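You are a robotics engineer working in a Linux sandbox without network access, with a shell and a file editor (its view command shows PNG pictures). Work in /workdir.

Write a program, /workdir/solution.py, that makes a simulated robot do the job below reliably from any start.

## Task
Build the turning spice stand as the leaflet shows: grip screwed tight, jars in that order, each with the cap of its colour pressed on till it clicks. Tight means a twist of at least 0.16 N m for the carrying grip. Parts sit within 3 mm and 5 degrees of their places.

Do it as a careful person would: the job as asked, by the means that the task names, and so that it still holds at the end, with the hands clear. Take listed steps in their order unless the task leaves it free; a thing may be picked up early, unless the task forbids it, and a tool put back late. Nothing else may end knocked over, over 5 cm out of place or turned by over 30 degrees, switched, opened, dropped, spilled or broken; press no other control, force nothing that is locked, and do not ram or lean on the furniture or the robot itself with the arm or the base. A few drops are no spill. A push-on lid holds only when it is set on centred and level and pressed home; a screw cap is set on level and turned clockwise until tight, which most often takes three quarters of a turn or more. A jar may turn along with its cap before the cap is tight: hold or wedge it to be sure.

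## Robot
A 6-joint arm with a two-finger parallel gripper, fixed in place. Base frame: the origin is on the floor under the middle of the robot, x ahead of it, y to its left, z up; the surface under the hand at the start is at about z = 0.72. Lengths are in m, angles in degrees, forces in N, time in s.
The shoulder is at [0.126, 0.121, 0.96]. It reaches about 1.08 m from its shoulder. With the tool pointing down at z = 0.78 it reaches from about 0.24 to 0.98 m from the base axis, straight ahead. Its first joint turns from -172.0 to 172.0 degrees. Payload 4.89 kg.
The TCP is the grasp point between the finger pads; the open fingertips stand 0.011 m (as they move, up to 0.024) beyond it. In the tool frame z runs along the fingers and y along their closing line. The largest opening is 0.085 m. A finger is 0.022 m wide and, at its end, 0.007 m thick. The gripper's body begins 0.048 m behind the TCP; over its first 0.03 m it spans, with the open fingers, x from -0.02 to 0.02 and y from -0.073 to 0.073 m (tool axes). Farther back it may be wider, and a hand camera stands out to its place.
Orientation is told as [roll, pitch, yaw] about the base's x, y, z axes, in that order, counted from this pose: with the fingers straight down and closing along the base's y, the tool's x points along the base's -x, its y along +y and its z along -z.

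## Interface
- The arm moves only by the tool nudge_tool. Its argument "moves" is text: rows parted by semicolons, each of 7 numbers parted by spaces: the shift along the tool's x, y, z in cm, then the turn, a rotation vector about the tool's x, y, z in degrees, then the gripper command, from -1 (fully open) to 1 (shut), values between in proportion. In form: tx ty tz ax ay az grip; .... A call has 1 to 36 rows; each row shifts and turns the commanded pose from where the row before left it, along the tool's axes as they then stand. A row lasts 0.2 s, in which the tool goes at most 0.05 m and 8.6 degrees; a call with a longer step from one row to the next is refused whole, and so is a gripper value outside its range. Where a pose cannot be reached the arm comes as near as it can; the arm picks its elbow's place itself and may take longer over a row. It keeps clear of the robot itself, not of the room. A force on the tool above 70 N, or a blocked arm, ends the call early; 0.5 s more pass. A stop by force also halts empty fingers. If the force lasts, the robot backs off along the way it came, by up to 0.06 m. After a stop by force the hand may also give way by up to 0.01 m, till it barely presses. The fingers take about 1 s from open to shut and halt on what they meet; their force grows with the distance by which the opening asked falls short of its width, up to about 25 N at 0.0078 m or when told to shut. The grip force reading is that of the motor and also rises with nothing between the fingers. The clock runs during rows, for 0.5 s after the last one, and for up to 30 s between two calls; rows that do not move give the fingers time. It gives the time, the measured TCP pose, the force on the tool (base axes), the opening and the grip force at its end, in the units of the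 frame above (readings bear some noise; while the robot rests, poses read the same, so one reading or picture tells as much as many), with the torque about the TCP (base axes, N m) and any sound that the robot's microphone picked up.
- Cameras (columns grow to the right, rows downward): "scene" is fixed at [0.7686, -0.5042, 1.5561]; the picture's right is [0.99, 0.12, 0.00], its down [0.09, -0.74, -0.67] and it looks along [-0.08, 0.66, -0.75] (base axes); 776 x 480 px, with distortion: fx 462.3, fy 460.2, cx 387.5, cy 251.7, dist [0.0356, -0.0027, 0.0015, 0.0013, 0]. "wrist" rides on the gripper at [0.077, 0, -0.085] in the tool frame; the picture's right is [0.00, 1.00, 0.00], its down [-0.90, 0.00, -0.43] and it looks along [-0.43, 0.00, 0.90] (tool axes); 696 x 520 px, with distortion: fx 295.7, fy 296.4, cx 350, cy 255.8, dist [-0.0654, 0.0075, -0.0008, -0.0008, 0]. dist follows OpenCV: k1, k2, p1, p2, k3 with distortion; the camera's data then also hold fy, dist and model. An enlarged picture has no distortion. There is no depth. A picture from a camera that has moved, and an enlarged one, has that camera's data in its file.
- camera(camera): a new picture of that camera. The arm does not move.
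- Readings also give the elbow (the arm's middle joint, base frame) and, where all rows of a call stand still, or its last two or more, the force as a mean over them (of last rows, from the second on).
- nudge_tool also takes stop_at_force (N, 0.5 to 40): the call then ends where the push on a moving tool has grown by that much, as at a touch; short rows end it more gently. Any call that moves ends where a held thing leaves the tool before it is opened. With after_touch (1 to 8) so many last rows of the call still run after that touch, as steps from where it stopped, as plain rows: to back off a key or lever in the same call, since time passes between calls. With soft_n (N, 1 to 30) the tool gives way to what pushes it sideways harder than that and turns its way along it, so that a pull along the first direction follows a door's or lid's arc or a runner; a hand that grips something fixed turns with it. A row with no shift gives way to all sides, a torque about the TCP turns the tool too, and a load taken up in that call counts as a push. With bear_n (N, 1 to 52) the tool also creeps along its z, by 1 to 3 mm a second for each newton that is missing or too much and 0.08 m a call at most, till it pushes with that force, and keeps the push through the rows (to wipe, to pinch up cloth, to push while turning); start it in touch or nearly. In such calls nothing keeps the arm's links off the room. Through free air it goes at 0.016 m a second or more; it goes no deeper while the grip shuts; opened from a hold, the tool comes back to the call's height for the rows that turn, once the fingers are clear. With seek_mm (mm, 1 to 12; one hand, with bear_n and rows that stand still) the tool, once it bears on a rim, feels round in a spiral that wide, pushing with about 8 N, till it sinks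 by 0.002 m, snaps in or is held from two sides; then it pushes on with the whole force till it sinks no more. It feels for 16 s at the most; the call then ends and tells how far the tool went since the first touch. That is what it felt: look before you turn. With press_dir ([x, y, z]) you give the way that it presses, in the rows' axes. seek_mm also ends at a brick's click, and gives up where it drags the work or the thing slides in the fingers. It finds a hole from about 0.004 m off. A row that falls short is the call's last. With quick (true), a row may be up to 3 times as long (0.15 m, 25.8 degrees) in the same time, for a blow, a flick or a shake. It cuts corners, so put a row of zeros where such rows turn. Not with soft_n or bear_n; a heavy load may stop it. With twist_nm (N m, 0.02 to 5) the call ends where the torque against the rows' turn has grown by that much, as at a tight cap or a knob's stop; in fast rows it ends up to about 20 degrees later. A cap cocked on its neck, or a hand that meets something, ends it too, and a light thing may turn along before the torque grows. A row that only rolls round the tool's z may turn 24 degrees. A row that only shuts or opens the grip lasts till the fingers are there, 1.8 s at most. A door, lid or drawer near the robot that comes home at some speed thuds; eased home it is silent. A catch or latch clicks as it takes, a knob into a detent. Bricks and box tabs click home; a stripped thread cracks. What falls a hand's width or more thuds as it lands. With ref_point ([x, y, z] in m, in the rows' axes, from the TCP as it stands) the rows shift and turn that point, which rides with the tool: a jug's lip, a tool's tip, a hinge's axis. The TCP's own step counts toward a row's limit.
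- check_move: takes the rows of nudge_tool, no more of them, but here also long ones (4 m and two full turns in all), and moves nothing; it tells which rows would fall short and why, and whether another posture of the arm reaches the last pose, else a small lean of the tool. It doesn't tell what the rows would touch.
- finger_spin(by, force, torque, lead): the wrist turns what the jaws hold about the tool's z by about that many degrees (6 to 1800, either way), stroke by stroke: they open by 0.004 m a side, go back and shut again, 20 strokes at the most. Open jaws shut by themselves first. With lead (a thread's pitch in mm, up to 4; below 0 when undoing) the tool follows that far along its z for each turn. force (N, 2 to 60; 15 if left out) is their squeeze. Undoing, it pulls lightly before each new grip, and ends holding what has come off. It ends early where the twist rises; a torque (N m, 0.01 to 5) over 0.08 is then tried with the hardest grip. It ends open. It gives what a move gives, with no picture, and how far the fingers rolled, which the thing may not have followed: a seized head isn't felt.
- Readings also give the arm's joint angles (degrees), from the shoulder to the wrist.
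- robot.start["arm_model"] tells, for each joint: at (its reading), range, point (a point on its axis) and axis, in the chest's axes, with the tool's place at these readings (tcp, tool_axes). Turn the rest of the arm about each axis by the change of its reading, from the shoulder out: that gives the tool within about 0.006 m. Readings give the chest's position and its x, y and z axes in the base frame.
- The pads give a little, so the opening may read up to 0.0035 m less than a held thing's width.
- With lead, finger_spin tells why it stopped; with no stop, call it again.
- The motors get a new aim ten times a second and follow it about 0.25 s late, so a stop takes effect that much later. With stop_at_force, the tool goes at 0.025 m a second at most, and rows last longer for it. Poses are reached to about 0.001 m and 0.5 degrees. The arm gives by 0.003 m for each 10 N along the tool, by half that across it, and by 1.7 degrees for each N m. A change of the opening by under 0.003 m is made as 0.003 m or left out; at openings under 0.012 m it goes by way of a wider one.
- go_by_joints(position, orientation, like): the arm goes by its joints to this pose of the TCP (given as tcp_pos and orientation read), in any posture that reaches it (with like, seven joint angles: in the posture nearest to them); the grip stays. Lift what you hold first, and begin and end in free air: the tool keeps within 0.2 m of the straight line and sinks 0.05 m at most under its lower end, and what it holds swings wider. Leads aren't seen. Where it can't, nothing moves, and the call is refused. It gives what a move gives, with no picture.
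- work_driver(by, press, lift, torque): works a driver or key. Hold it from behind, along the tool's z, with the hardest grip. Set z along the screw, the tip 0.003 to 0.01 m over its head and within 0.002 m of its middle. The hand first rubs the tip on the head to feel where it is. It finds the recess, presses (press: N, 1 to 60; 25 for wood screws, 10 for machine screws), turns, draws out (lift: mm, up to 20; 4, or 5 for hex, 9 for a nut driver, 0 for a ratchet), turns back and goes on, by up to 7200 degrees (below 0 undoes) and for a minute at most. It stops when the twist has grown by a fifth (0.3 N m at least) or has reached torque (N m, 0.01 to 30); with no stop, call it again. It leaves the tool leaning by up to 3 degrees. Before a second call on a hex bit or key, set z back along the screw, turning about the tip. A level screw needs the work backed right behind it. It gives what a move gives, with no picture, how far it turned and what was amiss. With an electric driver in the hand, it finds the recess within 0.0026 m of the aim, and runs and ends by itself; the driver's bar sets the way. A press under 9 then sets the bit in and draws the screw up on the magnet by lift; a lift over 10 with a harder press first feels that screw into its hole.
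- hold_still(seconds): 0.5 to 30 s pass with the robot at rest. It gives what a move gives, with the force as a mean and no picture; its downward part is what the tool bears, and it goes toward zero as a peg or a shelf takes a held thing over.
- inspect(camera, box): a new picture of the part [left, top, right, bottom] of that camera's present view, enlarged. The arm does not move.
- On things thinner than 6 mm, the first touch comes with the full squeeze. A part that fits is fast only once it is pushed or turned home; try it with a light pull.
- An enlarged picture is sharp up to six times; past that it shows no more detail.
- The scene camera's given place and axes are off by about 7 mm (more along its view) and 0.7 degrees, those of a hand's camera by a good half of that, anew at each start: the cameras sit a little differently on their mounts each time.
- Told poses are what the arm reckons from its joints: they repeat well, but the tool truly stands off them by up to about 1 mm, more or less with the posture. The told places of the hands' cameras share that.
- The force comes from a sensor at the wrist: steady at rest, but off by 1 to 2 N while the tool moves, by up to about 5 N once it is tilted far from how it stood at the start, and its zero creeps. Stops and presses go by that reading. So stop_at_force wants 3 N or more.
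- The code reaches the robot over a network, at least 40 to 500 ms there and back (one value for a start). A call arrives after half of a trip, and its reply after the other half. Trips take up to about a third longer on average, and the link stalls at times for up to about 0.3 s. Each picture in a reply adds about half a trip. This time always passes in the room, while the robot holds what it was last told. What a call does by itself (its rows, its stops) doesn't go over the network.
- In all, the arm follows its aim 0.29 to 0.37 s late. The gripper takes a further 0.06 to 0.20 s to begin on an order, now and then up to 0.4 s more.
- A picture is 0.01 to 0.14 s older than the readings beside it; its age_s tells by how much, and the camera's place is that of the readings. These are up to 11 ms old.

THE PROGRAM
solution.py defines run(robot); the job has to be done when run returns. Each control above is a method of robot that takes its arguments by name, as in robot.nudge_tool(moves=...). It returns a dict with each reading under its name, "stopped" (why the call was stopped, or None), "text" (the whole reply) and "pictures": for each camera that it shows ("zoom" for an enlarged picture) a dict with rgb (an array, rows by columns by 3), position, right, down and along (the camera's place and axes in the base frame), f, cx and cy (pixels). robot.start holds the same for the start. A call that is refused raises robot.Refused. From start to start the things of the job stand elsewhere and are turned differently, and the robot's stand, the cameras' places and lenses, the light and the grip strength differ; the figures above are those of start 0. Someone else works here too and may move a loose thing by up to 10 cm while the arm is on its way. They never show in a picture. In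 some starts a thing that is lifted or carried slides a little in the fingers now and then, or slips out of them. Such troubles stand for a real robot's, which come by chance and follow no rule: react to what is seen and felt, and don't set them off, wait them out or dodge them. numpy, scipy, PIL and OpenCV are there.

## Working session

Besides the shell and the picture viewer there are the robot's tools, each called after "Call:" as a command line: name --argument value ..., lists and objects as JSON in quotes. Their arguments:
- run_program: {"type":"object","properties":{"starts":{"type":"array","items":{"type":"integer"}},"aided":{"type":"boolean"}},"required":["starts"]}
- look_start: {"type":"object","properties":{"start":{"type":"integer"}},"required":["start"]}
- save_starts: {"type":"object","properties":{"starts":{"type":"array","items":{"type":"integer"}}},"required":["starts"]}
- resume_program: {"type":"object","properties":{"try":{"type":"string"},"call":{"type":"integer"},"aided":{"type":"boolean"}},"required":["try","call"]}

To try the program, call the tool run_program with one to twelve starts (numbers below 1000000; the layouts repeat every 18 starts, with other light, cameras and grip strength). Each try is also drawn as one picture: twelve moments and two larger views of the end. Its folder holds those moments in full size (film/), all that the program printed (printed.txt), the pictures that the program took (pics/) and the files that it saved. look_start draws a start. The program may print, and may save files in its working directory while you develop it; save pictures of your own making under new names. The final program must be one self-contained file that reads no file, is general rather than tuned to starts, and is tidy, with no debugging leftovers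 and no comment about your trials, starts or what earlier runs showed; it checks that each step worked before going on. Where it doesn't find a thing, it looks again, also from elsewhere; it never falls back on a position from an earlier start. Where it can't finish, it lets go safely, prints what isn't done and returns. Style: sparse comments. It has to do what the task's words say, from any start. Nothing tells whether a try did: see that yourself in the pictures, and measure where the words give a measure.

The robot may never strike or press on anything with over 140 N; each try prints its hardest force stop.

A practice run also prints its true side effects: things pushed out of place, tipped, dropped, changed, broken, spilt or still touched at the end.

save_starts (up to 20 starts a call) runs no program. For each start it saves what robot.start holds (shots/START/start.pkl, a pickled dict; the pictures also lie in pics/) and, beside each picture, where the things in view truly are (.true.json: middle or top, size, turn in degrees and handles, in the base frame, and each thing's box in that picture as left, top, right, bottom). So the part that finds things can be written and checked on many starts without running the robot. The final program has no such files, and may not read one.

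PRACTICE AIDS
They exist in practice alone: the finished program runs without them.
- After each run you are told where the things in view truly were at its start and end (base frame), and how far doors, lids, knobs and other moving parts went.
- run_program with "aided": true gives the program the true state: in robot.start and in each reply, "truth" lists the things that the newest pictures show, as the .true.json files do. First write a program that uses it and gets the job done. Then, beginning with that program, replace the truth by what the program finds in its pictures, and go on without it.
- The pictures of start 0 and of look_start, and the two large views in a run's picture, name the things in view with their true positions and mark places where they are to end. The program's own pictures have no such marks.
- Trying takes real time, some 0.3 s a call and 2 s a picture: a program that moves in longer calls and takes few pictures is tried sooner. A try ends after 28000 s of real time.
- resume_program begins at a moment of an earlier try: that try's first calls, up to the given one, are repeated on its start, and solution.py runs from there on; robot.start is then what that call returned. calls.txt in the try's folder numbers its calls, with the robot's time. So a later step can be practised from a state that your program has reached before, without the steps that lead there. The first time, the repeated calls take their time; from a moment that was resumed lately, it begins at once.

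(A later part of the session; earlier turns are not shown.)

```bash
cd /workdir; cat src/g_look.py src/h_handle.py
```

```text
# ---------------------------------------------------------------- looking round

# Where the camera looks on its round (x, y from the post) and which way it faces there.
ROUND = ((0.2, 0.1, 0), (0.38, 0.26, 90), (0.47, 0.05, 0), (0.36, -0.1, -90), (0, -0.15, -90), (-0.36, -0.1, -90),
         (-0.52, 0.08, 180), (-0.46, 0.26, 90), (-0.22, 0.1, 180), (0, 0.1, -90))
# The looks at the base that tell the camera's errors: heading, lean, distance, and shift along the board.
SIGHTINGS = ((-180, 0, 0.34, 0), (-180, 0, 0.11, 0), (-90, 0, 0.17, -0.17), (-90, -28, 0.13, 0), (-90, 22, 0.13, 0),
             (-90, 0, 0.17, 0.17), (-10, 0, 0.11, 0), (-10, 0, 0.34, 0))
WIDE = (0.025,) * 4 + (0.015,) * 3
COARSE = (0.008,) * 4 + (0.004,) * 3
FINE = (0.003, 0.003, 0.002, 0.002, 0.001, 0.001, 0.0006, 0.0006)
SEEN, IN_PLACE, SURE = 0.3, 0.37, 0.4


def score(thing, views, pull, reaches=FINE):
    """Fits the thing to the pictures and tells how well they show it."""
    quality = fit(thing, views, reaches, pull)
    return float(np.sqrt(quality * likeness(thing, thing.middle[None], thing.axis[None], views, 0.0008)[0]))


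def wrong_way_up(thing, views):
    """A cap's two ends have one outline; the open one is told by the shade of its inner wall."""
    (first, second), t = across(thing.axis), np.radians(np.arange(0, 360, 5))[:, None, None]
    rays = (np.cos(t) * first + np.sin(t) * second) * np.arange(0.011, 0.0176, 0.0005)[:, None]
    votes = 0.0
    for view in views if thing.shape is CAP else ():
        facing, scale = unit(view.eye - thing.middle) @ thing.axis, view.scale(thing.middle)
        pixels = view.project(thing.point(CAP.height * (facing > 0)) + rays)
        pixels = pixels[view.shows(pixels).all(axis=1)]
        if abs(facing) > 0.35 and len(pixels) > len(rays) / 2:
            level = cv2.GaussianBlur(np.log(view.image.max(axis=2) + 15), (0, 0), max(0.7, 0.0003 * scale))
            hollow = np.percentile(np.ptp(view.sample(level, pixels), axis=1), 72) > 0.17
            votes += facing * abs(facing) * scale * (1 if hollow else -1)
    return votes > 0


def flat_poses(thing):
    """Poses near the thing's own in which it stands or lies flat on the table, the board or a peg."""
    shape = thing.shape
    levels = sorted({TABLE_Z, BOARD_Z, BOARD_Z + shape.perch})
    for level, axis in itertools.product(levels, (UP, -UP, unit(flat(thing.axis)))):
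        anchor = shape.height * (1 + axis[2]) / 2  # the upper end is seen best
        foot = thing.point(anchor) - anchor * axis
        sink = foot[2] + axis[2] * shape.height / 2 - rest_height(shape, axis) - level
        if axis @ thing.axis > 0.9 and abs(sink) < 0.005:
            yield thing.moved(foot - sink * UP, axis)


def settle(thing, views):
    """Refines a rough pose, preferring one in which the thing rests flat. Returns the score."""
    merit = 0.92 * score(thing, views, staying(thing, 0.004, 0.3))
    if thing.shape.reversible and thing.axis[2] < 0:
        thing.turn_over()
    for pose in list(flat_poses(thing)):
        other = score(pose, views, resting(pose), FINE if pose.axis[2] else (0.005,) * 3 + FINE)
        if other > merit:
            thing.foot, thing.axis, merit = pose.foot, pose.axis, other
    if wrong_way_up(thing, views):
        thing.turn_over()
    odd = 38 < thing.tilt < 60 or (thing.tilt > 135 and thing.shape is not CAP)
    return merit * (0.85 if odd else 1.0)


class Lookout(Cell):
    """Finds the station and the parts."""

    def find_base(self):
        """Finds the station in the scene camera, then the post and the hand camera's errors from close by."""
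        scene = View(self.robot.start["pictures"]["scene"])
        for attempt in range(3):
            centre = scene.eye + scene.axes[2] * (BOARD_Z - scene.eye[2]) / scene.axes[2][2]
            self.station = find_station(scene, centre, 0.3, bearing(centre) - 90 + np.arange(-75, 76, 2.0), 0.01)
            self.travel((self.station.place(0, 0, 0.96 + 0.04 * attempt), hanging(self.station.yaw - 90)))
            if self.calibrate():
                return
            self.travel((at_height(self.wide_pose[0], 1.0 + 0.05 * attempt), self.wide_pose[1]))
            scene = View(self.robot.camera(camera="scene")["pictures"]["scene"])
        raise Trouble("the base is not to be seen")

    def calibrate(self):
        views = [self.look()]
        self.station = find_station(views[0], self.station.base.foot, 0.07, [self.station.yaw], 0.005)
        base = self.station.base
        fit(base, views, WIDE + COARSE, resting(base))
        if fit(base.moved(base.foot, UP), views, COARSE * 2 + FINE, keep_upright) < 0.3:
            return False
        errors, enlarged = np.zeros(10), []
        for side, lean, distance, shift in SIGHTINGS:
            axes = hanging(self.station.yaw + side)
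            axes = turn(axes[:, 1] * np.radians(lean)) @ axes
            way = self.route((base.point(0.042) + shift * self.station.axes[0] - distance * axes[:, 2], axes))
            if way:
                self.follow(way)
                views.append(self.look())
                if distance < 0.15:
                    enlarged.append(self.look_closely(base.point(0.09), 0.025))
        fit(base, views, WIDE + COARSE, resting(base), errors)
        fit(base, views, COARSE + FINE, keep_upright, errors)
        fit(base, views + enlarged, FINE + (0.0005,) * 3, keep_upright, errors)
        if np.percentile([fit(base.moved(base.foot, UP), [view], [0.0005]) for view in views], 25) < 0.5:
            return False
        self.errors, self.gain = errors, white_balance(self.station, views[:1])
        self.arm.errors, self.arm.offset = errors[6:], UP * (BOARD_Z - base.foot[2])
        self.arm.note(self.arm.reply)
        self.station = Station(base.foot, self.station.yaw)
        return True

    def look_from(self, target, offset, side=None):
        self.face(target, offset, side)
        view = self.look()
        if not self.station.doubt:
            view.hide(self.station.leaflet_corners(), 1)
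        return view

    def look_from_all(self, stops):
        """Pictures from those of these points of view that the arm can get to."""
        views = []
        for stop in stops:
            with contextlib.suppress(NoWay):
                views.append(self.look_from(*stop))
        if not views:
            raise NoWay("there is no free point of view")
        return views

    def look_about(self, target, distance, count=3):
        """Pictures of a place from several sides."""
        sights = [unit(UP + 0.55 * heading(self.station.yaw + 90 + side)) for side in range(15, 360, 30)]
        room = np.array([self.station.wall_distance(target + np.outer((0.06, 0.12, distance), sight)).min()
                         for sight in sights])
        free = np.flatnonzero(room >= min(0.025, np.median(room)))
        picks = free[np.linspace(0, len(free), count, endpoint=False).astype(int) + len(free) // (2 * count)]
        return self.look_from_all((target, distance * sights[i]) for i in picks)

    def floor(self, points):
        """The height of what a loose thing would lie on."""
        level, radius = self.station.floor(points), self.station.from_post(points)
        if any(thing.built and thing.shape is TURNTABLE for thing in self.things):
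            level = np.where(radius < TURNTABLE.radius, DECK_Z + 0.005, level)
            for jar in [thing for thing in self.things if thing.built and thing.shape is JAR]:
                level[np.linalg.norm((points - jar.foot)[..., :2], axis=-1) < JAR.radius] = DECK_Z + JAR.height
            return level
        return np.where(radius < BASE.radius, BOARD_Z + 0.012, level)

    def spots(self, taken, centre=None, radius=None):
        """A grid over the table, or over a circle on it, without the places that are taken."""
        x, y = np.meshgrid(np.arange(*TABLE[:2], 0.005), np.arange(*TABLE[2:], 0.005))
        spots = self.station.origin + np.column_stack([x.ravel(), y.ravel()]) @ self.station.axes
        if centre is not None:
            spots = spots[np.linalg.norm((spots - centre)[:, :2], axis=1) < radius]
        spots[:, 2] = self.floor(spots) + 0.004
        free = self.station.wall_distance(spots) > 0.008
        for thing in taken:
            free &= distance_to(thing, spots) > 0
        return spots[free]

    def candidates(self, thing, views, spots, taken):
        """Poses in which the pictures show the thing, as (score, pose), the best first."""
        found, last = [], [] if thing.foot is None else [thing.moved(thing.foot, thing.axis)]
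        for pose in search(thing, views, spots, self.floor)[:8] + last:
            merit = settle(pose, [view for view in views if view.shows(view.project(pose.skin())).mean() > 0.3])
            free = all(distance_to(other, pose.middle) > 0 for other in taken)
            if merit > SEEN and free and self.station.wall_distance(pose.skin()).min() > -0.012:
                found.append((merit, pose))
        return sorted(found, key=lambda entry: -entry[0])

    def go_round(self, shift=0):
        """Pictures of the whole table; another shift gives other points of view."""
        aside = 0.07 * heading(137.0 * shift) * (shift > 0)
        return self.look_from_all((self.station.place(x, y, BOARD_Z), 0.33 * UP + aside, self.station.yaw + side)
                                  for x, y, side in ROUND)

    def identify(self, views):
        """Finds all loose parts. Each place goes to one part only; one that is not seen keeps its last, if free."""
        loose = [thing for thing in self.things if not thing.built and thing is not self.carried]
        taken = [thing for thing in self.things if thing.built]
        for group in ([t for t in loose if t.shape is TURNTABLE], [t for t in loose if t.shape is not TURNTABLE]):
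            spots, places, poses = self.spots(taken), [], {}
            merits = np.zeros((len(group), 9 * len(group)))
            for i, thing in enumerate(group):
                for merit, pose in self.candidates(thing, views, spots, taken):
                    j = next((j for j, place in enumerate(places) if norm(place - pose.middle) < 0.028), len(places))
                    places[j:j + 1] = places[j:j + 1] or [pose.middle]
                    merit *= 0.8 ** sum(kind == (thing.shape, thing.colour) and norm(place - pose.middle) < 0.02
                                        for kind, place in self.failed_looks)
                    if merit > merits[i, j]:
                        merits[i, j], poses[i, j] = merit, pose
            for i, j in zip(*linear_sum_assignment(-merits)):
                if (i, j) in poses:
                    group[i].foot, group[i].axis = poses[i, j].foot, poses[i, j].axis
                    taken.append(group[i])
        for thing in loose:
            if thing not in taken and thing.foot is not None and any(distance_to(t, thing.middle) < 0 for t in taken):
                thing.foot = None

    def look_for(self, thing, radius):
        """Finds the thing within the radius of where it was."""
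        taken = self.obstacles(thing)
        views = self.look_about(thing.middle, 0.17 + radius + 0.5 * thing.shape.radius)
        found = self.candidates(thing, views, self.spots(taken, thing.middle, radius), taken)
        if found and found[0][0] > (SURE if radius < 0.05 else SEEN):
            thing.foot, thing.axis = found[0][1].foot, found[0][1].axis
            return True
        self.failed_looks.append(((thing.shape, thing.colour), thing.middle))
        return False

    def locate(self, thing, moved=False):
        """Looks closely at the thing, and round about for it if it has gone."""
        if not moved and self.look_for(thing, 0.03):
            return
        if not (self.look_for(thing, 0.14) and (self.stands_plainly(thing) or self.look_for(thing, 0.03))):
            raise Trouble(f"the {thing.name} is not where it was")

    def stands_plainly(self, thing):
        """Whether it stands upright, far from the board's edge, where it might lean."""
        edge = abs(outside(self.station.local(thing.foot), BOARD))
        return thing.upright and (edge > 0.045 or thing.shape is TURNTABLE)


# ---------------------------------------------------------------- picking up and putting down

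# `span` is the width between the shut fingers, `wide` the width that the open ones have to pass.
Grasp = collections.namedtuple("Grasp", "cost p axes span wide rest opening back", defaults=(None, None))
AS_IT_IS, STANDING, LAID = 0, 25, 70  # how a gripped thing can be put down, valued by the work that follows
SLANTS = (0, 12, 20, 28, 35, 40, 45, 50, 55, 62, 70, 80, 90, 100, 110, 118, 125, 130, 135, 140, 145)


def upward(held, rest):
    """The direction in the tool's frame that points up when the held thing stands or lies."""
    return unit(held.axis * held.axis[2] - UP) if rest == LAID else held.axis


def way_to_rest(held):
    """Whether the hand can stand the thing on the table, or only lay it down; None if neither."""
    points = hand_points(held.shape.width)
    for rest in (STANDING, LAID):
        up = upward(held, rest)
        heights = (points - held.middle) @ up + rest_height(held.shape, UP * (up @ held.axis))
        if angle(up, -UP) < 64 and (heights > np.where(points[:, 2] > 0, 0.0005, 0.004)).all():
            return rest
    return None


def grasps_across(thing):
    shape, (first, second) = thing.shape, across(thing.axis)
    for slant, sign, (rank, (height, depth)) in itertools.product(SLANTS, (1, -1), enumerate(shape.holds)):
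        if (slant == 0 and sign < 0) or (depth > 0.01 and slant > 0):
            continue
        axis = np.array([-sign * np.sin(np.radians(slant)), 0, -np.cos(np.radians(slant))])
        held = thing.moved(UP * (finger_reach(shape.width) - depth) - height * axis, axis)
        rest = way_to_rest(held) if slant else AS_IT_IS
        if rest is None or distance_to(held, hand_points(shape.width + 0.008)).min() < 0.002:
            continue
        for side in np.radians(np.arange(0, 360, 7.5)):
            axes = tool_axes(-thing.axis, sign * (np.cos(side) * first + np.sin(side) * second)) @ swing(axis, -UP)
            tilt = max(angle(axes[:, 2], -UP), angle(upward(held, rest), -UP))
            if tilt < 64:
                p = thing.foot - axes @ held.foot
                yield Grasp(rest + 0.3 * tilt + 4 * rank, p, axes, shape.width, shape.width, rest)


def grasps_by_the_ends(thing):
    """For a thing that lies too near a wall for a finger to get between."""
    if abs(thing.tilt - 90) > 25:
        return
    span, down, skin = thing.shape.height, unit(thing.axis * thing.axis[2] - UP), thing.skin() - thing.middle
    for lean, pitch, sign in itertools.product(range(-50, 51, 5), (0, 8, -8, 16, -16), (1, -1)):
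        z = turn(thing.axis * np.radians(lean)) @ down
        axes = tool_axes(z, sign * np.cross(thing.axis, z)) @ turn([np.radians(pitch), 0, 0])
        wide = np.ptp(skin @ axes[:, 1])
        for depth, aside in itertools.product((0.008, 0.004, 0.0), (0, 0.005, -0.005)):
            if wide < MAX_OPENING - 0.006:
                p = thing.middle + axes @ [aside, 0, depth - finger_reach(span)]
                cost = LAID + 30 + 0.2 * abs(lean) + abs(pitch) + 1000 * (abs(aside) - depth)
                yield Grasp(cost, p, axes, span, wide, LAID)


def alike(a, b):
    _, y, z = (a.axes * b.axes).sum(axis=0)
    return norm(a.p - b.p) < 0.015 and abs(y) > 0.85 and z > 0.97


class Handler(Lookout):
    """Grips the parts, and stands up or moves those that cannot be fitted as they lie."""

    def holding(self):
        """The held thing as it stands in the room."""
        return self.held.moved(self.arm.p + self.arm.axes @ self.held.foot, self.arm.axes @ self.held.axis)

    def plan_grasp(self, thing):
        others, best = self.obstacles(thing), None
        for grasp in sorted([*grasps_across(thing), *grasps_by_the_ends(thing)], key=lambda grasp: grasp.cost):
            cost, p, axes, span = grasp[:4]
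            if best and cost > best.cost:
                break
            z = axes[:, 2]
            back = max(0.06, finger_reach(span) + 0.025 - ((thing.skin() - p) @ z).min())
            roll = self.arm.roll_to(p, axes)
            if roll is None or self.arm.roll_to(p - back * z, axes) is None:
                continue
            sight = np.linspace(thing.middle, p - back * z + axes @ CAMERA, 12)[3:]
            cost += 0.01 * roll + 500 * max(0.0, 0.02 - self.station.distance(sight, others).min())
            cost += max(0.0, 18 - self.arm.model.joints(p, axes)[2])
            cost += 30 * sum(alike(grasp, other) for other in self.failed_grasps)
            way = [(p - s * z, axes) for s in np.linspace(0, back, 5)]
            pads = np.vstack(hand_parts(round(span * 1000))[:4])
            for gap, extra in ((0.008, 0), (0.005, 4), (0.0035, 10)):
                opening = min(grasp.wide + 2 * gap, MAX_OPENING)
                room = self.room(way, np.vstack([hand_points(opening), pads]), others).min()
                total = cost + extra + np.interp(room, (-0.003, 0.0, 0.001, 0.008, 0.02), (250, 150, 30, 1.2, 0))
                if room > -0.003 and (best is None or total < best.cost):
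                    best = grasp._replace(cost=total, opening=opening, back=back)
                if room > 0.007 or room < -0.012:
                    break
        if best is None:
            raise Trouble(f"no way to grip the {thing.name}")
        return best

    def pick(self, thing, grasp):
        """Grips the thing if it is still there."""
        axes, z = grasp.axes, grasp.axes[:, 2]
        self.failed_grasps.append(grasp)
        self.arm.opening = grasp.opening
        self.travel((grasp.p - grasp.back * z, axes))
        seen = thing.moved(thing.foot, thing.axis)
        view = self.look_closely(thing.middle, thing.shape.size + 0.008)
        pull = resting(seen) if thing.upright else staying(seen, 0.0001, 0.003, unit(seen.middle - view.eye))
        if score(seen, [view], pull) < SEEN or norm(seen.middle - thing.middle) > 0.005 or wrong_way_up(seen, [view]):
            return False
        p = grasp.p + seen.middle - thing.middle
        thing.foot = thing.foot + seen.middle - thing.middle
        self.arm.go((p - (grasp.back - 0.01) * z, axes))
        self.arm.go((p, axes), step=0.005, stop_at_force=7)
        if norm(self.arm.p - p) > 0.003:
            raise Trouble(f"the fingers met something on the way to the {thing.name}")
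        self.arm.set_opening(0.0)
        if not grasp.span - 0.007 < self.arm.width < grasp.wide + 0.003:
            self.arm.set_opening(grasp.opening)
            raise Trouble(f"the fingers missed the {thing.name}")
        self.carried, self.span, self.failed_grasps = thing, grasp.span, []
        self.note_held(thing)
        thing.foot = None
        return True

    def note_held(self, seen):
        """Keeps the thing's pose in the tool's frame; the pads align it."""
        middle, axis = self.arm.axes.T @ (seen.middle - self.arm.p), self.arm.axes.T @ seen.axis
        axis = unit(axis * ([1, 0, 1] if self.span == seen.shape.width else [0, 1, 0]))
        self.held = seen.moved(middle - axis * seen.shape.height / 2, axis)

    def has_slipped_out(self):
        return self.arm.width < self.span - 0.009

    def check_hold(self):
        if self.has_slipped_out():
            raise Trouble(f"the {self.held.name} slipped out")

    def measure_held(self):
        """Sees how the thing sits in the fingers: as it was gripped, slid, or turned."""
        self.check_hold()
        (x, y, z), tied = self.arm.axes.T, self.holding()
        view = self.look_closely(tied.middle, tied.shape.size + 0.012)
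        centre, sideways = self.arm.p @ y, np.cross(y, tied.axis)

        def guess(leans):
            grid = np.array(list(itertools.product(np.arange(-8, 8.1, 1.5), np.arange(-3, 16, 1.5), leans)))
            middles = tied.middle + (grid[:, :1] * x + grid[:, 1:2] * z) / 1000
            axes = np.cos(np.radians(grid[:, 2:])) * tied.axis + np.sin(np.radians(grid[:, 2:])) * sideways
            best = (likeness(tied, middles, axes, [view], 0.0015) - np.abs(grid) @ (0.01, 0.005, 0.005)).argmax()
            return tied.moved(middles[best] - axes[best] * tied.shape.height / 2, axes[best])

        def rate(pose, slide, lean):
            depth, square = pose.middle @ z, np.cross(y, pose.axis)
            merit = score(pose, [view], lambda t: [keep_at(t, y, centre, 0.001), keep_square(t, y, 0.002),
                                                   keep_at(t, z, depth, slide), keep_square(t, square, lean)])
            return merit, pose

        options = (rate(tied.moved(tied.foot, tied.axis), 0.00005, 0.0005), rate(guess([0]), 0.003, 0.003),
                   rate(guess(range(-24, 25, 4)), 0.003, 0.05))
        merit, seen = options[np.argmax(np.subtract([merit for merit, _ in options], (0, 0.07, 0.2)))]
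        if merit < SEEN:
            raise Trouble(f"the {tied.name} is not to be seen in the fingers")
        self.note_held(seen)

    def pose_for(self, foot, side):
        """The pose that has the held thing upright on this spot, the camera towards the side."""
        axes = hanging(side) @ swing(self.held.axis, -UP)
        return foot - axes @ self.held.foot, axes

    def resting_pose(self, spot, side, rest):
        up = upward(self.held, rest)
        axes = hanging(side) @ swing(up, -UP)
        middle = spot + UP * rest_height(self.held.shape, axes @ self.held.axis)
        return middle - axes @ self.held.middle, axes

    def plan_rest(self, rest, unknown=()):
        """A free, level spot for the held thing, and the side for the camera there."""
        shape, things, best = self.held.shape, [*self.obstacles(), *unknown], (np.inf, None, None)
        grid = itertools.product(np.arange(-0.45, 0.4, 0.03), (-0.23, -0.2, -0.17, -0.06, -0.03, 0, 0.03, 0.06, 0.09))
        spots = np.array([self.station.place(x, y, BOARD_Z if y > BOARD[2] else TABLE_Z) for x, y in grid])
        edge = np.abs(outside(self.station.local(spots), BOARD)) - shape.size
        space = np.min([distance_to(thing, at_height(spots, thing.middle[2]))
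                        for thing in things + self.station.pegs()], axis=0) - shape.size
        space = np.minimum(space, self.station.from_post(spots) - 0.125 - shape.size)
        costs = (np.linalg.norm(spots - self.arm.p, axis=1) + 8 * np.maximum(0.07 - space, 0)
                 + 8 * np.maximum(0.02 - edge, 0) + 3 * np.maximum(np.linalg.norm(spots[:, :2], axis=1) - 0.85, 0))
        points = hand_points(min(self.span + 0.016, MAX_OPENING))
        for i in [i for i in np.argsort(costs) if space[i] > 0.005 and edge[i] > -0.03][:40]:
            for side in range(0, 360, 20) if costs[i] < best[0] else ():
                p, axes = self.resting_pose(spots[i], side, rest)
                way = [(p, axes), (p + 0.03 * UP, axes), (p - 0.06 * axes[:, 2], axes)]
                if rest == LAID:
                    regrip = tool_axes(-0.85 * axes @ self.held.axis - UP, UP)
                    way += [(spots[i] + 0.04 * UP - back * regrip[:, 2], regrip) for back in (0.0, 0.06)]
                rolls = [self.arm.roll_to(*pose) for pose in way]
                if None not in rolls:
                    room = self.room([(q + 0.006 * UP, axes) for q, _ in way], points, things).min()
                    cost = costs[i] + 0.0005 * rolls[0] + 30 * max(0.0, 0.02 - room)
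                    if room > 0.004 and cost < best[0]:
                        best = cost, spots[i], side
        if best[1] is None:
            raise Trouble(f"no room to put the {self.held.name} down")
        return best[1:]

    def set_aside(self, rest):
        """Puts the held thing down; where it meets something too early, it tries another spot first."""
        unknown = []
        while True:
            spot, side = self.plan_rest(rest, unknown)
            self.travel(self.resting_pose(spot + 0.035 * UP, side, rest))
            if self.span == self.held.shape.width:
                with contextlib.suppress(Trouble):
                    self.measure_held()
            self.check_hold()
            self.arm.go(self.resting_pose(spot + 0.015 * UP, side, rest), step=0.005, stop_at_force=4)
            if not self.arm.reply["stopped"]:
                self.arm.go(self.resting_pose(spot - 0.01 * UP, side, rest), step=0.002, stop_at_force=4)
            self.check_hold()
            put = self.holding()
            if unknown or put.middle[2] - rest_height(put.shape, put.axis) < spot[2] + 0.01:
                break
            unknown.append(Thing("something", JAR, foot=spot))
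            self.arm.go((self.arm.p + 0.05 * UP, self.arm.axes))
        thing = self.let_go(0.016)
        if rest == STANDING:
            thing.foot, thing.axis = at_height(put.foot, spot[2]), UP

    def let_go(self, gap):
        """Opens the fingers by the gap and draws them off the thing."""
        thing, put = self.carried, self.holding()
        thing.foot, thing.axis = put.foot, put.axis
        self.carried = self.held = None
        self.arm.set_opening(min(self.span + gap, MAX_OPENING))
        p, axes = self.arm.p, self.arm.axes
        back = finger_reach(self.arm.width) + 0.012 - ((thing.skin() - p) @ axes[:, 2]).min()
        self.arm.go((p - max(back, 0.02) * axes[:, 2], axes), step=0.012)
        return thing

    def fetch(self, thing, any_way=False):
        """Gets the thing into the hand, upright along the fingers unless any way will do."""
        if thing.foot is None:
            raise Trouble(f"the {thing.name} has not been found")
        known = self.stands_plainly(thing)
        for _ in range(7):
            if not known:
                self.locate(thing)
            grasp = self.plan_grasp(thing)
            if not self.pick(thing, grasp):
                self.locate(thing, moved=known)
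                known = True
            elif grasp.rest == AS_IT_IS or any_way:
                return
            else:
                self.set_aside(grasp.rest)
                known = grasp.rest == STANDING
        raise Trouble(f"the {thing.name} could not be taken up")
```

Call:
run_program --starts '[81,82,83,84,85,86,87,88]'

```text
start 81: the program ran to its end; ended at 1191 s after 680 calls; force stops 0; side effects: none; picture: runs/020_start81/film.png
truly, at the start (base frame, m): bearing washer middle [0.729, 0.305, 0.742], turned -45.0 degrees; ball ring middle [0.789, 0.245, 0.743], turned -45.0 degrees; bearing washer middle [0.585, 0.465, 0.742], turned -45.0 degrees; turntable middle [0.362, 0.441, 0.748], turned -41.0 degrees; brass collar middle [0.517, 0.621, 0.733], turned -33.0 degrees; salt jar middle [1.009, -0.111, 0.754], turned -138.0 degrees; pepper jar middle [1.091, -0.066, 0.741], turned 42.0 degrees; chilli jar middle [0.858, 0.088, 0.758], turned -150.0 degrees; curry jar middle [0.883, 0.151, 0.758], turned -45.0 degrees; thyme jar middle [0.833, 0.185, 0.758], turned -45.0 degrees; ginger jar middle [0.882, -0.036, 0.758], turned -50.0 degrees; toothpick jar middle [0.985, 0.104, 0.758], turned 70.0 degrees; carrying grip middle [0.544, 0.575, 0.741], turned 33.0 degrees; white jar cap middle [0.752, -0.035, 0.736], turned 141.0 degrees; black jar cap middle [0.444, 0.219, 0.736], turned 78.0 degrees; red jar cap middle [0.699, -0.122, 0.728], turned -22.0 degrees
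truly, at the end (base frame, m): turntable middle [0.644, 0.163, 0.78], turned -89.0 degrees; brass collar middle [0.644, 0.163, 0.808], turned 167.0 degrees; salt jar middle [0.66, 0.235, 0.798], turned 173.0 degrees; pepper jar middle [0.598, 0.219, 0.798], turned -108.0 degrees; chilli jar middle [0.571, 0.162, 0.798], turned 162.0 degrees; curry jar middle [0.6, 0.105, 0.798], turned -87.0 degrees; thyme jar middle [0.662, 0.091, 0.798], turned -102.0 degrees; ginger jar middle [0.711, 0.132, 0.798], turned 177.0 degrees; toothpick jar middle [0.709, 0.196, 0.798], turned 162.0 degrees; carrying grip middle [0.644, 0.164, 0.856], turned 32.0 degrees; white jar cap middle [0.66, 0.235, 0.828], turned -89.0 degrees; black jar cap middle [0.598, 0.219, 0.828], turned -127.0 degrees; red jar cap middle [0.571, 0.162, 0.828], turned -42.0 degrees; yellow jar cap middle [0.6, 0.105, 0.828], turned 26.0 degrees; green jar cap middle [0.662, 0.091, 0.828], turned 136.0 degrees; orange jar cap middle [0.711, 0.132, 0.828], turned -13.0 degrees
164 Trying again: the arm did not get through (stopped in row 5: the held thing left the tool; the commanded pose is now the measured one).
680 The spice stand is built.

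start 82: the program ran to its end; ended at 1523 s after 761 calls; force stops 0; side effects: none; picture: runs/020_start82/film.png
truly, at the start (base frame, m): bearing washer middle [0.764, 0.482, 0.742], turned -45.0 degrees; ball ring middle [0.824, 0.421, 0.743], turned -45.0 degrees; bearing washer middle [0.621, 0.642, 0.742], turned -45.0 degrees; turntable middle [0.389, 0.502, 0.748], turned 12.0 degrees; brass collar middle [0.479, 0.811, 0.736], turned 131.0 degrees; salt jar middle [0.902, 0.243, 0.758], turned 129.0 degrees; pepper jar middle [0.989, 0.337, 0.758], turned -33.0 degrees; chilli jar middle [1.03, 0.182, 0.758], turned -109.0 degrees; curry jar middle [0.896, 0.323, 0.758], turned 137.0 degrees; thyme jar middle [0.839, 0.301, 0.758], turned -45.0 degrees; ginger jar middle [1.111, 0.08, 0.741], turned -133.0 degrees; toothpick jar middle [1.056, 0.264, 0.758], turned -33.0 degrees; carrying grip middle [0.482, 0.739, 0.743], turned -152.0 degrees; white jar cap middle [0.732, 0.065, 0.728], turned -56.0 degrees; black jar cap middle [0.703, 0.151, 0.733], turned 40.0 degrees; red jar cap middle [0.873, 0.121, 0.736], turned 67.0 degrees
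truly, at the end (base frame, m): turntable middle [0.68, 0.34, 0.78], turned -26.0 degrees; brass collar middle [0.68, 0.34, 0.808], turned -70.0 degrees; salt jar middle [0.609, 0.325, 0.798], turned -177.0 degrees; pepper jar middle [0.649, 0.276, 0.798], turned 122.0 degrees; chilli jar middle [0.712, 0.275, 0.798], turned 156.0 degrees; curry jar middle [0.752, 0.324, 0.798], turned 111.0 degrees; thyme jar middle [0.738, 0.386, 0.798], turned -100.0 degrees; ginger jar middle [0.68, 0.414, 0.798], turned 42.0 degrees; toothpick jar middle [0.623, 0.387, 0.798], turned 107.0 degrees; carrying grip middle [0.68, 0.34, 0.856], turned -162.0 degrees; white jar cap middle [0.609, 0.325, 0.828], turned -72.0 degrees; black jar cap middle [0.649, 0.276, 0.828], turned -125.0 degrees; red jar cap middle [0.712, 0.275, 0.828], turned 38.0 degrees; yellow jar cap middle [0.752, 0.324, 0.828], turned -80.0 degrees; green jar cap middle [0.738, 0.386, 0.828], turned 91.0 degrees; orange jar cap middle [0.68, 0.414, 0.828], turned 127.0 degrees
302 Trying again: the arm did not get through (stopped in row 5: the held thing left the tool; the commanded pose is now the measured one).
599 Trying again: the arm did not get through (stopped in row 9: the held thing left the tool; the commanded pose is now the measured one).
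761 The spice stand is built.

start 83: the program ran to its end; ended at 1025 s after 602 calls; force stops 0; side effects: none; picture: runs/020_start83/film.png
truly, at the start (base frame, m): bearing washer middle [0.729, 0.305, 0.742], turned -45.0 degrees; ball ring middle [0.789, 0.245, 0.743], turned -45.0 degrees; bearing washer middle [0.585, 0.465, 0.742], turned -45.0 degrees; turntable middle [0.391, 0.322, 0.748], turned 132.0 degrees; brass collar middle [0.431, 0.521, 0.736], turned 61.0 degrees; salt jar middle [0.95, -0.02, 0.758], turned -62.0 degrees; pepper jar middle [1.057, 0.011, 0.758], turned -68.0 degrees; chilli jar middle [0.835, 0.002, 0.758], turned 137.0 degrees; curry jar middle [0.871, 0.184, 0.758], turned -174.0 degrees; thyme jar middle [0.648, 0.349, 0.758], turned 113.0 degrees; ginger jar middle [0.993, -0.092, 0.758], turned 62.0 degrees; toothpick jar middle [0.924, 0.107, 0.758], turned -84.0 degrees; carrying grip middle [0.411, 0.579, 0.743], turned 154.0 degrees; white jar cap middle [0.756, -0.037, 0.736], turned -145.0 degrees; black jar cap middle [0.533, 0.249, 0.736], turned -11.0 degrees; red jar cap middle [0.68, -0.113, 0.728], turned 135.0 degrees
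truly, at the end (base frame, m): turntable middle [0.644, 0.164, 0.78], turned 98.0 degrees; brass collar middle [0.644, 0.164, 0.808], turned 8.0 degrees; salt jar middle [0.696, 0.112, 0.798], turned -52.0 degrees; pepper jar middle [0.716, 0.173, 0.798], turned -112.0 degrees; chilli jar middle [0.682, 0.226, 0.798], turned 86.0 degrees; curry jar middle [0.618, 0.232, 0.798], turned 174.0 degrees; thyme jar middle [0.575, 0.186, 0.798], turned 41.0 degrees; ginger jar middle [0.582, 0.124, 0.798], turned 175.0 degrees; toothpick jar middle [0.637, 0.09, 0.798], turned -163.0 degrees; carrying grip middle [0.644, 0.163, 0.856], turned -149.0 degrees; white jar cap middle [0.696, 0.112, 0.828], turned -145.0 degrees; black jar cap middle [0.716, 0.173, 0.828], turned 167.0 degrees; red jar cap middle [0.682, 0.226, 0.828], turned 96.0 degrees; yellow jar cap middle [0.618, 0.232, 0.828], turned 160.0 degrees; green jar cap middle [0.575, 0.186, 0.828], turned -179.0 degrees; orange jar cap middle [0.582, 0.124, 0.828], turned 131.0 degrees
602 The spice stand is built.

start 84: the program ran to its end; ended at 1303 s after 706 calls; force stops 0; side effects: none; picture: runs/020_start84/film.png
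truly, at the start (base frame, m): bearing washer middle [0.552, 0.411, 0.742], turned -45.0 degrees; ball ring middle [0.612, 0.351, 0.743], turned -45.0 degrees; bearing washer middle [0.409, 0.571, 0.742], turned -45.0 degrees; turntable middle [0.215, 0.485, 0.748], turned 151.0 degrees; brass collar middle [0.272, 0.642, 0.736], turned -118.0 degrees; salt jar middle [0.755, 0.102, 0.758], turned -75.0 degrees; pepper jar middle [0.907, 0.13, 0.758], turned 31.0 degrees; chilli jar middle [0.683, 0.129, 0.758], turned -108.0 degrees; curry jar middle [0.71, 0.29, 0.758], turned -20.0 degrees; thyme jar middle [0.626, 0.231, 0.758], turned -45.0 degrees; ginger jar middle [0.77, 0.2, 0.758], turned -135.0 degrees; toothpick jar middle [0.848, -0.016, 0.741], turned -130.0 degrees; carrying grip middle [0.309, 0.863, 0.735], turned 93.0 degrees; white jar cap middle [0.554, -0.054, 0.728], turned -73.0 degrees; black jar cap middle [0.381, 0.097, 0.728], turned 82.0 degrees; red jar cap middle [0.628, 0.017, 0.736], turned -45.0 degrees
truly, at the end (base frame, m): turntable middle [0.468, 0.27, 0.78], turned 105.0 degrees; brass collar middle [0.468, 0.27, 0.808], turned -171.0 degrees; salt jar middle [0.471, 0.196, 0.798], turned 72.0 degrees; pepper jar middle [0.527, 0.226, 0.798], turned -26.0 degrees; chilli jar middle [0.538, 0.289, 0.798], turned 114.0 degrees; curry jar middle [0.497, 0.337, 0.798], turned 13.0 degrees; thyme jar middle [0.433, 0.335, 0.798], turned -170.0 degrees; ginger jar middle [0.395, 0.284, 0.798], turned 114.0 degrees; toothpick jar middle [0.412, 0.222, 0.798], turned 143.0 degrees; carrying grip middle [0.468, 0.269, 0.856], turned 93.0 degrees; white jar cap middle [0.471, 0.196, 0.828], turned 7.0 degrees; black jar cap middle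 [0.527, 0.226, 0.828], turned 69.0 degrees; red jar cap middle [0.538, 0.289, 0.828], turned -101.0 degrees; yellow jar cap middle [0.497, 0.337, 0.828], turned -111.0 degrees; green jar cap middle [0.433, 0.335, 0.828], turned -82.0 degrees; orange jar cap middle [0.395, 0.284, 0.828], turned 80.0 degrees
281 Trying again: the arm did not get through (stopped in row 5: the held thing left the tool; the commanded pose is now the measured one).
420 Trying again: the arm did not get through (stopped in row 11: the held thing left the tool; the commanded pose is now the measured one).
630 Trying again: the arm did not get through (stopped in row 7: the held thing left the tool; the commanded pose is now the measured one).
706 The spice stand is built.

start 85: the program ran to its end; ended at 1049 s after 617 calls; force stops 0; side effects: none; picture: runs/020_start85/film.png
truly, at the start (base frame, m): bearing washer middle [0.729, 0.446, 0.742], turned -45.0 degrees; ball ring middle [0.789, 0.386, 0.743], turned -45.0 degrees; bearing washer middle [0.585, 0.607, 0.742], turned -45.0 degrees; turntable middle [0.321, 0.553, 0.748], turned 139.0 degrees; brass collar middle [0.568, 0.709, 0.733], turned 165.0 degrees; salt jar middle [1.087, 0.245, 0.747], turned 141.0 degrees; pepper jar middle [0.942, 0.296, 0.758], turned 47.0 degrees; chilli jar middle [0.879, 0.147, 0.758], turned -154.0 degrees; curry jar middle [0.631, 0.511, 0.758], turned -127.0 degrees; thyme jar middle [0.799, 0.239, 0.758], turned 40.0 degrees; ginger jar middle [0.959, 0.209, 0.758], turned -167.0 degrees; toothpick jar middle [1.047, 0.115, 0.758], turned 42.0 degrees; carrying grip middle [0.386, 0.714, 0.743], turned -8.0 degrees; white jar cap middle [0.811, -0.075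, 0.728], turned -87.0 degrees; black jar cap middle [0.581, 0.12, 0.728], turned -131.0 degrees; red jar cap middle [0.933, 0.024, 0.736], turned -53.0 degrees
truly, at the end (base frame, m): turntable middle [0.644, 0.305, 0.78], turned 98.0 degrees; brass collar middle [0.644, 0.305, 0.808], turned 164.0 degrees; salt jar middle [0.697, 0.255, 0.798], turned 9.0 degrees; pepper jar middle [0.717, 0.315, 0.798], turned -29.0 degrees; chilli jar middle [0.681, 0.369, 0.798], turned -107.0 degrees; curry jar middle [0.617, 0.374, 0.798], turned 153.0 degrees; thyme jar middle [0.573, 0.328, 0.798], turned -34.0 degrees; ginger jar middle [0.583, 0.264, 0.798], turned 73.0 degrees; toothpick jar middle [0.638, 0.232, 0.798], turned -37.0 degrees; carrying grip middle [0.644, 0.305, 0.856], turned 23.0 degrees; white jar cap middle [0.697, 0.255, 0.828], turned -93.0 degrees; black jar cap middle [0.717, 0.315, 0.828], turned -169.0 degrees; red jar cap middle [0.681, 0.369, 0.828], turned 40.0 degrees; yellow jar cap middle [0.617, 0.374, 0.828], turned -96.0 degrees; green jar cap middle [0.573, 0.328, 0.828], turned -34.0 degrees; orange jar cap middle [0.583, 0.264, 0.828], turned 14.0 degrees
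617 The spice stand is built.

start 86: the program ran to its end; ended at 1296 s after 710 calls; force stops 0; side effects: none; picture: runs/020_start86/film.png
truly, at the start (base frame, m): bearing washer middle [0.658, 0.376, 0.742], turned -45.0 degrees; ball ring middle [0.718, 0.316, 0.743], turned -45.0 degrees; bearing washer middle [0.515, 0.536, 0.742], turned -45.0 degrees; turntable middle [0.336, 0.446, 0.748], turned -68.0 degrees; brass collar middle [0.373, 0.711, 0.736], turned -2.0 degrees; salt jar middle [0.875, 0.193, 0.758], turned -30.0 degrees; pepper jar middle [0.6, -0.005, 0.75], turned -148.0 degrees; chilli jar middle [0.796, 0.171, 0.758], turned 164.0 degrees; curry jar middle [0.81, 0.271, 0.758], turned 42.0 degrees; thyme jar middle [0.699, 0.15, 0.758], turned -122.0 degrees; ginger jar middle [0.973, 0.057, 0.758], turned 155.0 degrees; toothpick jar middle [0.91, 0.014, 0.758], turned -141.0 degrees; carrying grip middle [0.445, 0.578, 0.743], turned 46.0 degrees; white jar cap middle [0.755, 0.057, 0.736], turned -45.0 degrees; black jar cap middle [0.449, 0.068, 0.728], turned -60.0 degrees; red jar cap middle [0.746, -0.074, 0.736], turned -180.0 degrees
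truly, at the end (base frame, m): turntable middle [0.573, 0.234, 0.78], turned -139.0 degrees; brass collar middle [0.573, 0.234, 0.808], turned -141.0 degrees; salt jar middle [0.641, 0.206, 0.798], turned -36.0 degrees; pepper jar middle [0.637, 0.269, 0.798], turned 2.0 degrees; chilli jar middle [0.585, 0.307, 0.798], turned 124.0 degrees; curry jar middle [0.525, 0.289, 0.798], turned 155.0 degrees; thyme jar middle [0.499, 0.231, 0.798], turned -155.0 degrees; ginger jar middle [0.529, 0.174, 0.798], turned -21.0 degrees; toothpick jar middle [0.593, 0.163, 0.798], turned -152.0 degrees; carrying grip middle [0.573, 0.234, 0.856], turned -48.0 degrees; white jar cap middle [0.641, 0.206, 0.828], turned -83.0 degrees; black jar cap middle [0.637, 0.269, 0.828], turned -99.0 degrees; red jar cap middle [0.585, 0.307, 0.828], turned -52.0 degrees; yellow jar cap middle [0.525, 0.29, 0.828], turned 69.0 degrees; green jar cap middle [0.499, 0.231, 0.828], turned -100.0 degrees; orange jar cap middle [0.529, 0.174, 0.828], turned -12.0 degrees
333 Trying again: the arm did not get through (stopped in row 7: the held thing left the tool; the commanded pose is now the measured one).
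446 Trying again: the arm did not get through (stopped in row 5: the held thing left the tool; the commanded pose is now the measured one).
710 The spice stand is built.

start 87: the program ran to its end; ended at 1047 s after 618 calls; force stops 0; side effects: none; picture: runs/020_start87/film.png
truly, at the start (base frame, m): bearing washer middle [0.658, 0.376, 0.742], turned -45.0 degrees; ball ring middle [0.718, 0.316, 0.743], turned -45.0 degrees; bearing washer middle [0.515, 0.536, 0.742], turned -45.0 degrees; turntable middle [0.314, 0.428, 0.748], turned -79.0 degrees; brass collar middle [0.449, 0.701, 0.728], turned -35.0 degrees; salt jar middle [0.81, 0.117, 0.758], turned 144.0 degrees; pepper jar middle [0.899, 0.174, 0.758], turned 45.0 degrees; chilli jar middle [0.997, 0.075, 0.758], turned 9.0 degrees; curry jar middle [0.536, 0.368, 0.758], turned -108.0 degrees; thyme jar middle [0.597, 0.475, 0.758], turned -60.0 degrees; ginger jar middle [0.915, 0.053, 0.758], turned -70.0 degrees; toothpick jar middle [0.969, -0.043, 0.741], turned -130.0 degrees; carrying grip middle [0.486, 0.61, 0.743], turned -83.0 degrees; white jar cap middle [0.755, 0.057, 0.736], turned -45.0 degrees; black jar cap middle [0.486, 0.315, 0.736], turned 152.0 degrees; red jar cap middle [0.803, -0.121, 0.736], turned -133.0 degrees
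truly, at the end (base frame, m): turntable middle [0.573, 0.234, 0.78], turned -70.0 degrees; brass collar middle [0.573, 0.235, 0.808], turned -171.0 degrees; salt jar middle [0.614, 0.174, 0.798], turned 101.0 degrees; pepper jar middle [0.647, 0.228, 0.798], turned -33.0 degrees; chilli jar middle [0.625, 0.287, 0.798], turned -60.0 degrees; curry jar middle [0.564, 0.307, 0.798], turned -172.0 degrees; thyme jar middle [0.51, 0.272, 0.798], turned 63.0 degrees; ginger jar middle [0.504, 0.21, 0.798], turned -168.0 degrees; toothpick jar middle [0.55, 0.164, 0.798], turned -164.0 degrees; carrying grip middle [0.574, 0.234, 0.856], turned 44.0 degrees; white jar cap middle [0.614, 0.174, 0.828], turned -80.0 degrees; black jar cap middle [0.647, 0.228, 0.828], turned 94.0 degrees; red jar cap middle [0.625, 0.287, 0.828], turned -10.0 degrees; yellow jar cap middle [0.564, 0.307, 0.828], turned -48.0 degrees; green jar cap middle [0.51, 0.272, 0.828], turned 170.0 degrees; orange jar cap middle [0.504, 0.21, 0.828], turned -176.0 degrees
618 The spice stand is built.

start 88: the program ran to its end; ended at 1156 s after 671 calls; force stops 0; side effects: none; picture: runs/020_start88/film.png
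truly, at the start (base frame, m): bearing washer middle [0.729, 0.376, 0.742], turned -45.0 degrees; ball ring middle [0.789, 0.316, 0.743], turned -45.0 degrees; bearing washer middle [0.585, 0.536, 0.742], turned -45.0 degrees; turntable middle [0.33, 0.46, 0.748], turned 144.0 degrees; brass collar middle [0.452, 0.676, 0.736], turned -37.0 degrees; salt jar middle [0.931, 0.089, 0.758], turned 46.0 degrees; pepper jar middle [0.98, 0.281, 0.741], turned 143.0 degrees; chilli jar middle [0.884, 0.132, 0.758], turned -20.0 degrees; curry jar middle [0.85, 0.27, 0.758], turned -103.0 degrees; thyme jar middle [0.643, 0.473, 0.758], turned -37.0 degrees; ginger jar middle [1.075, -0.025, 0.741], turned 49.0 degrees; toothpick jar middle [1.027, 0.113, 0.758], turned -157.0 degrees; carrying grip middle [0.605, 0.605, 0.738], turned 42.0 degrees; white jar cap middle [0.814, -0.009, 0.736], turned -134.0 degrees; black jar cap middle [0.677, 0.064, 0.736], turned -91.0 degrees; red jar cap middle [0.696, -0.026, 0.728], turned -4.0 degrees
truly, at the end (base frame, m): turntable middle [0.644, 0.234, 0.78], turned 104.0 degrees; brass collar middle [0.644, 0.234, 0.808], turned -166.0 degrees; salt jar middle [0.676, 0.301, 0.798], turned 112.0 degrees; pepper jar middle [0.612, 0.3, 0.798], turned -139.0 degrees; chilli jar middle [0.573, 0.249, 0.798], turned -53.0 degrees; curry jar middle [0.587, 0.187, 0.798], turned 54.0 degrees; thyme jar middle [0.644, 0.16, 0.798], turned -100.0 degrees; ginger jar middle [0.703, 0.188, 0.798], turned -157.0 degrees; toothpick jar middle [0.716, 0.251, 0.798], turned -148.0 degrees; carrying grip middle [0.644, 0.234, 0.856], turned -117.0 degrees; white jar cap middle [0.676, 0.301, 0.828], turned -173.0 degrees; black jar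 cap middle [0.612, 0.3, 0.828], turned -116.0 degrees; red jar cap middle [0.573, 0.249, 0.828], turned -38.0 degrees; yellow jar cap middle [0.587, 0.187, 0.828], turned 15.0 degrees; green jar cap middle [0.644, 0.16, 0.828], turned 89.0 degrees; orange jar cap middle [0.703, 0.188, 0.828], turned 94.0 degrees
671 The spice stand is built.
```

```bash
cd /workdir; grep -h "find_post" runs/020_start8[1-8]/trace.txt | cut -c1-150 | head -70; echo; grep -c seek runs/020_start8*/trace.txt; grep -h "insert (False" runs/020_start8*/trace.txt; grep -H "seek_mm" runs/020_start8*/trace.txt | cut -c1-260
```

```text
[81 133] find_post ('score [0.84, 0.79]', [0.2, -0.0, -0.0], [0.0, 0.0, 0.0])
[102 163] find_post ('score [0.9, 0.77]', [0.3, -0.0, -0.0], [0.0, 0.0, 0.0])
[123 193] find_post ('score [0.83, 0.79]', [-0.0, 0.0, -0.0], [0.0, 0.0, 0.0])
[144 225] find_post ('score [0.21, 0.52]', [-0.6, -0.6, 32.0], [0.0, 0.0, 0.0])
[168 260] find_post ('score [0.19, 0.53]', [0.7, 0.3, 32.0], [0.0, 0.0, 0.0])
[225 375] find_post ('score [0.19, 0.54]', [-0.7, -0.7, 32.0], [0.0, 0.0, 0.0])
[269 540] find_post ('score [0.18, 0.55]', [-1.2, 0.2, 32.0], [0.0, 0.0, 0.0])
[80 150] find_post ('score [0.85, 0.76]', [0.1, -0.0, -0.0], [0.0, 0.0, 0.0])
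[101 183] find_post ('score [0.93, 0.75]', [0.1, 0.0, -0.0], [0.0, 0.0, 0.0])
[122 218] find_post ('score [0.86, 0.75]', [0.0, 0.2, -0.0], [0.0, 0.0, 0.0])
[143 254] find_post ('score [0.2, 0.56]', [-0.7, -0.6, 32.0], [0.0, 0.0, 0.0])
[173 304] find_post ('score [0.21, 0.57]', [-0.4, -1.1, 32.0], [0.0, 0.0, 0.0])
[239 518] find_post ('score [0.19, 0.49]', [0.7, 0.4, 32.0], [0.0, 0.0, 0.0])
[90 157] find_post ('score [0.88, 0.74]', [0.1, 0.3, -0.0], [0.0, 0.0, 0.0])
[111 186] find_post ('score [0.92, 0.73]', [0.2, 0.1, -0.0], [0.0, 0.0, 0.0])
[132 217] find_post ('score [0.87, 0.72]', [0.3, 0.1, -0.0], [0.0, 0.0, 0.0])
[153 248] find_post ('score [0.18, 0.53]', [-0.6, -0.0, 32.0], [0.0, 0.0, 0.0])
[174 277] find_post ('score [0.18, 0.55]', [-0.5, 0.0, 32.0], [0.0, 0.0, 0.0])
[218 446] find_post ('score [0.13, 0.53]', [-0.4, 0.3, 32.0], [0.0, 0.0, 0.0])
[81 146] find_post ('score [0.88, 0.76]', [-0.1, -0.5, -0.0], [0.0, 0.0, 0.0])
[102 177] find_post ('score [0.97, 0.75]', [0.1, -0.2, -0.0], [0.0, 0.0, 0.0])
[123 209] find_post ('score [0.91, 0.76]', [0.2, -0.4, -0.0], [0.0, 0.0, 0.0])
[144 241] find_post ('score [0.26, 0.58]', [-0.7, 0.2, 32.0], [0.0, 0.0, 0.0])
[165 272] find_post ('score [0.21, 0.6]', [-0.4, -0.1, 32.0], [0.0, 0.0, 0.0])
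[209 446] find_post ('score [0.21, 0.58]', [-0.5, 0.7, 32.0], [0.0, 0.0, 0.0])
[81 128] find_post ('score [0.83, 0.76]', [0.2, -0.0, -0.0], [0.0, 0.0, 0.0])
[102 157] find_post ('score [0.91, 0.75]', [0.0, -0.0, -0.0], [0.0, 0.0, 0.0])
[123 187] find_post ('score [0.83, 0.75]', [0.1, -0.1, -0.0], [0.0, 0.0, 0.0])
[144 218] find_post ('score [0.21, 0.56]', [-1.2, -0.3, 32.0], [0.0, 0.0, 0.0])
[187 289] find_post ('score [0.18, 0.55]', [-1.1, -0.3, 32.0], [0.0, 0.0, 0.0])
[231 456] find_post ('score [0.17, 0.52]', [-1.2, -0.1, 32.0], [0.0, 0.0, 0.0])
[82 146] find_post ('score [0.85, 0.74]', [-0.2, 0.3, 0.0], [0.0, 0.0, 0.0])
[103 176] find_post ('score [0.91, 0.73]', [0.1, -0.0, -0.0], [0.0, 0.0, 0.0])
[124 207] find_post ('score [0.85, 0.74]', [0.1, -0.1, -0.0], [0.0, 0.0, 0.0])
[158 261] find_post ('score [0.24, 0.56]', [-1.9, 0.0, 32.0], [-1.9, 0.0, 0.0])
[190 307] find_post ('score [0.23, 0.55]', [-1.8, 0.6, 32.0], [-1.9, 0.0, 0.0])
[264 528] find_post ('score [0.24, 0.52]', [-2.1, 0.4, 32.0], [-1.9, 0.0, 0.0])
[82 138] find_post ('score [0.86, 0.76]', [0.4, 0.1, -0.0], [0.0, 0.0, 0.0])
[103 167] find_post ('score [0.91, 0.76]', [0.2, -0.1, -0.0], [0.0, 0.0, 0.0])
[124 200] find_post ('score [0.87, 0.76]', [0.3, -0.1, -0.0], [0.0, 0.0, 0.0])
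[158 251] find_post ('score [0.25, 0.56]', [-1.1, -0.1, 32.0], [0.0, 0.0, 0.0])
[188 296] find_post ('score [0.25, 0.57]', [-1.4, 0.1, 32.0], [0.0, 0.0, 0.0])
[232 470] find_post ('score [0.2, 0.53]', [-1.7, -0.1, 32.0], [0.0, 0.0, 0.0])
[81 134] find_post ('score [0.83, 0.75]', [0.0, -0.1, -0.0], [0.0, 0.0, 0.0])
[102 165] find_post ('score [0.92, 0.76]', [0.3, 0.1, -0.0], [0.0, 0.0, 0.0])
[123 196] find_post ('score [0.84, 0.75]', [0.1, -0.2, -0.0], [0.0, 0.0, 0.0])
[144 228] find_post ('score [0.2, 0.54]', [-1.3, -0.6, 32.0], [0.0, 0.0, 0.0])
[174 272] find_post ('score [0.17, 0.55]', [-1.3, -0.1, 32.0], [0.0, 0.0, 0.0])
[240 474] find_post ('score [0.2, 0.52]', [-1.5, 0.3, 32.0], [0.0, 0.0, 0.0])

runs/020_start81/trace.txt:0
runs/020_start82/trace.txt:0
runs/020_start83/trace.txt:0
runs/020_start84/trace.txt:0
runs/020_start85/trace.txt:0
runs/020_start86/trace.txt:0
runs/020_start87/trace.txt:0
runs/020_start88/trace.txt:0
```

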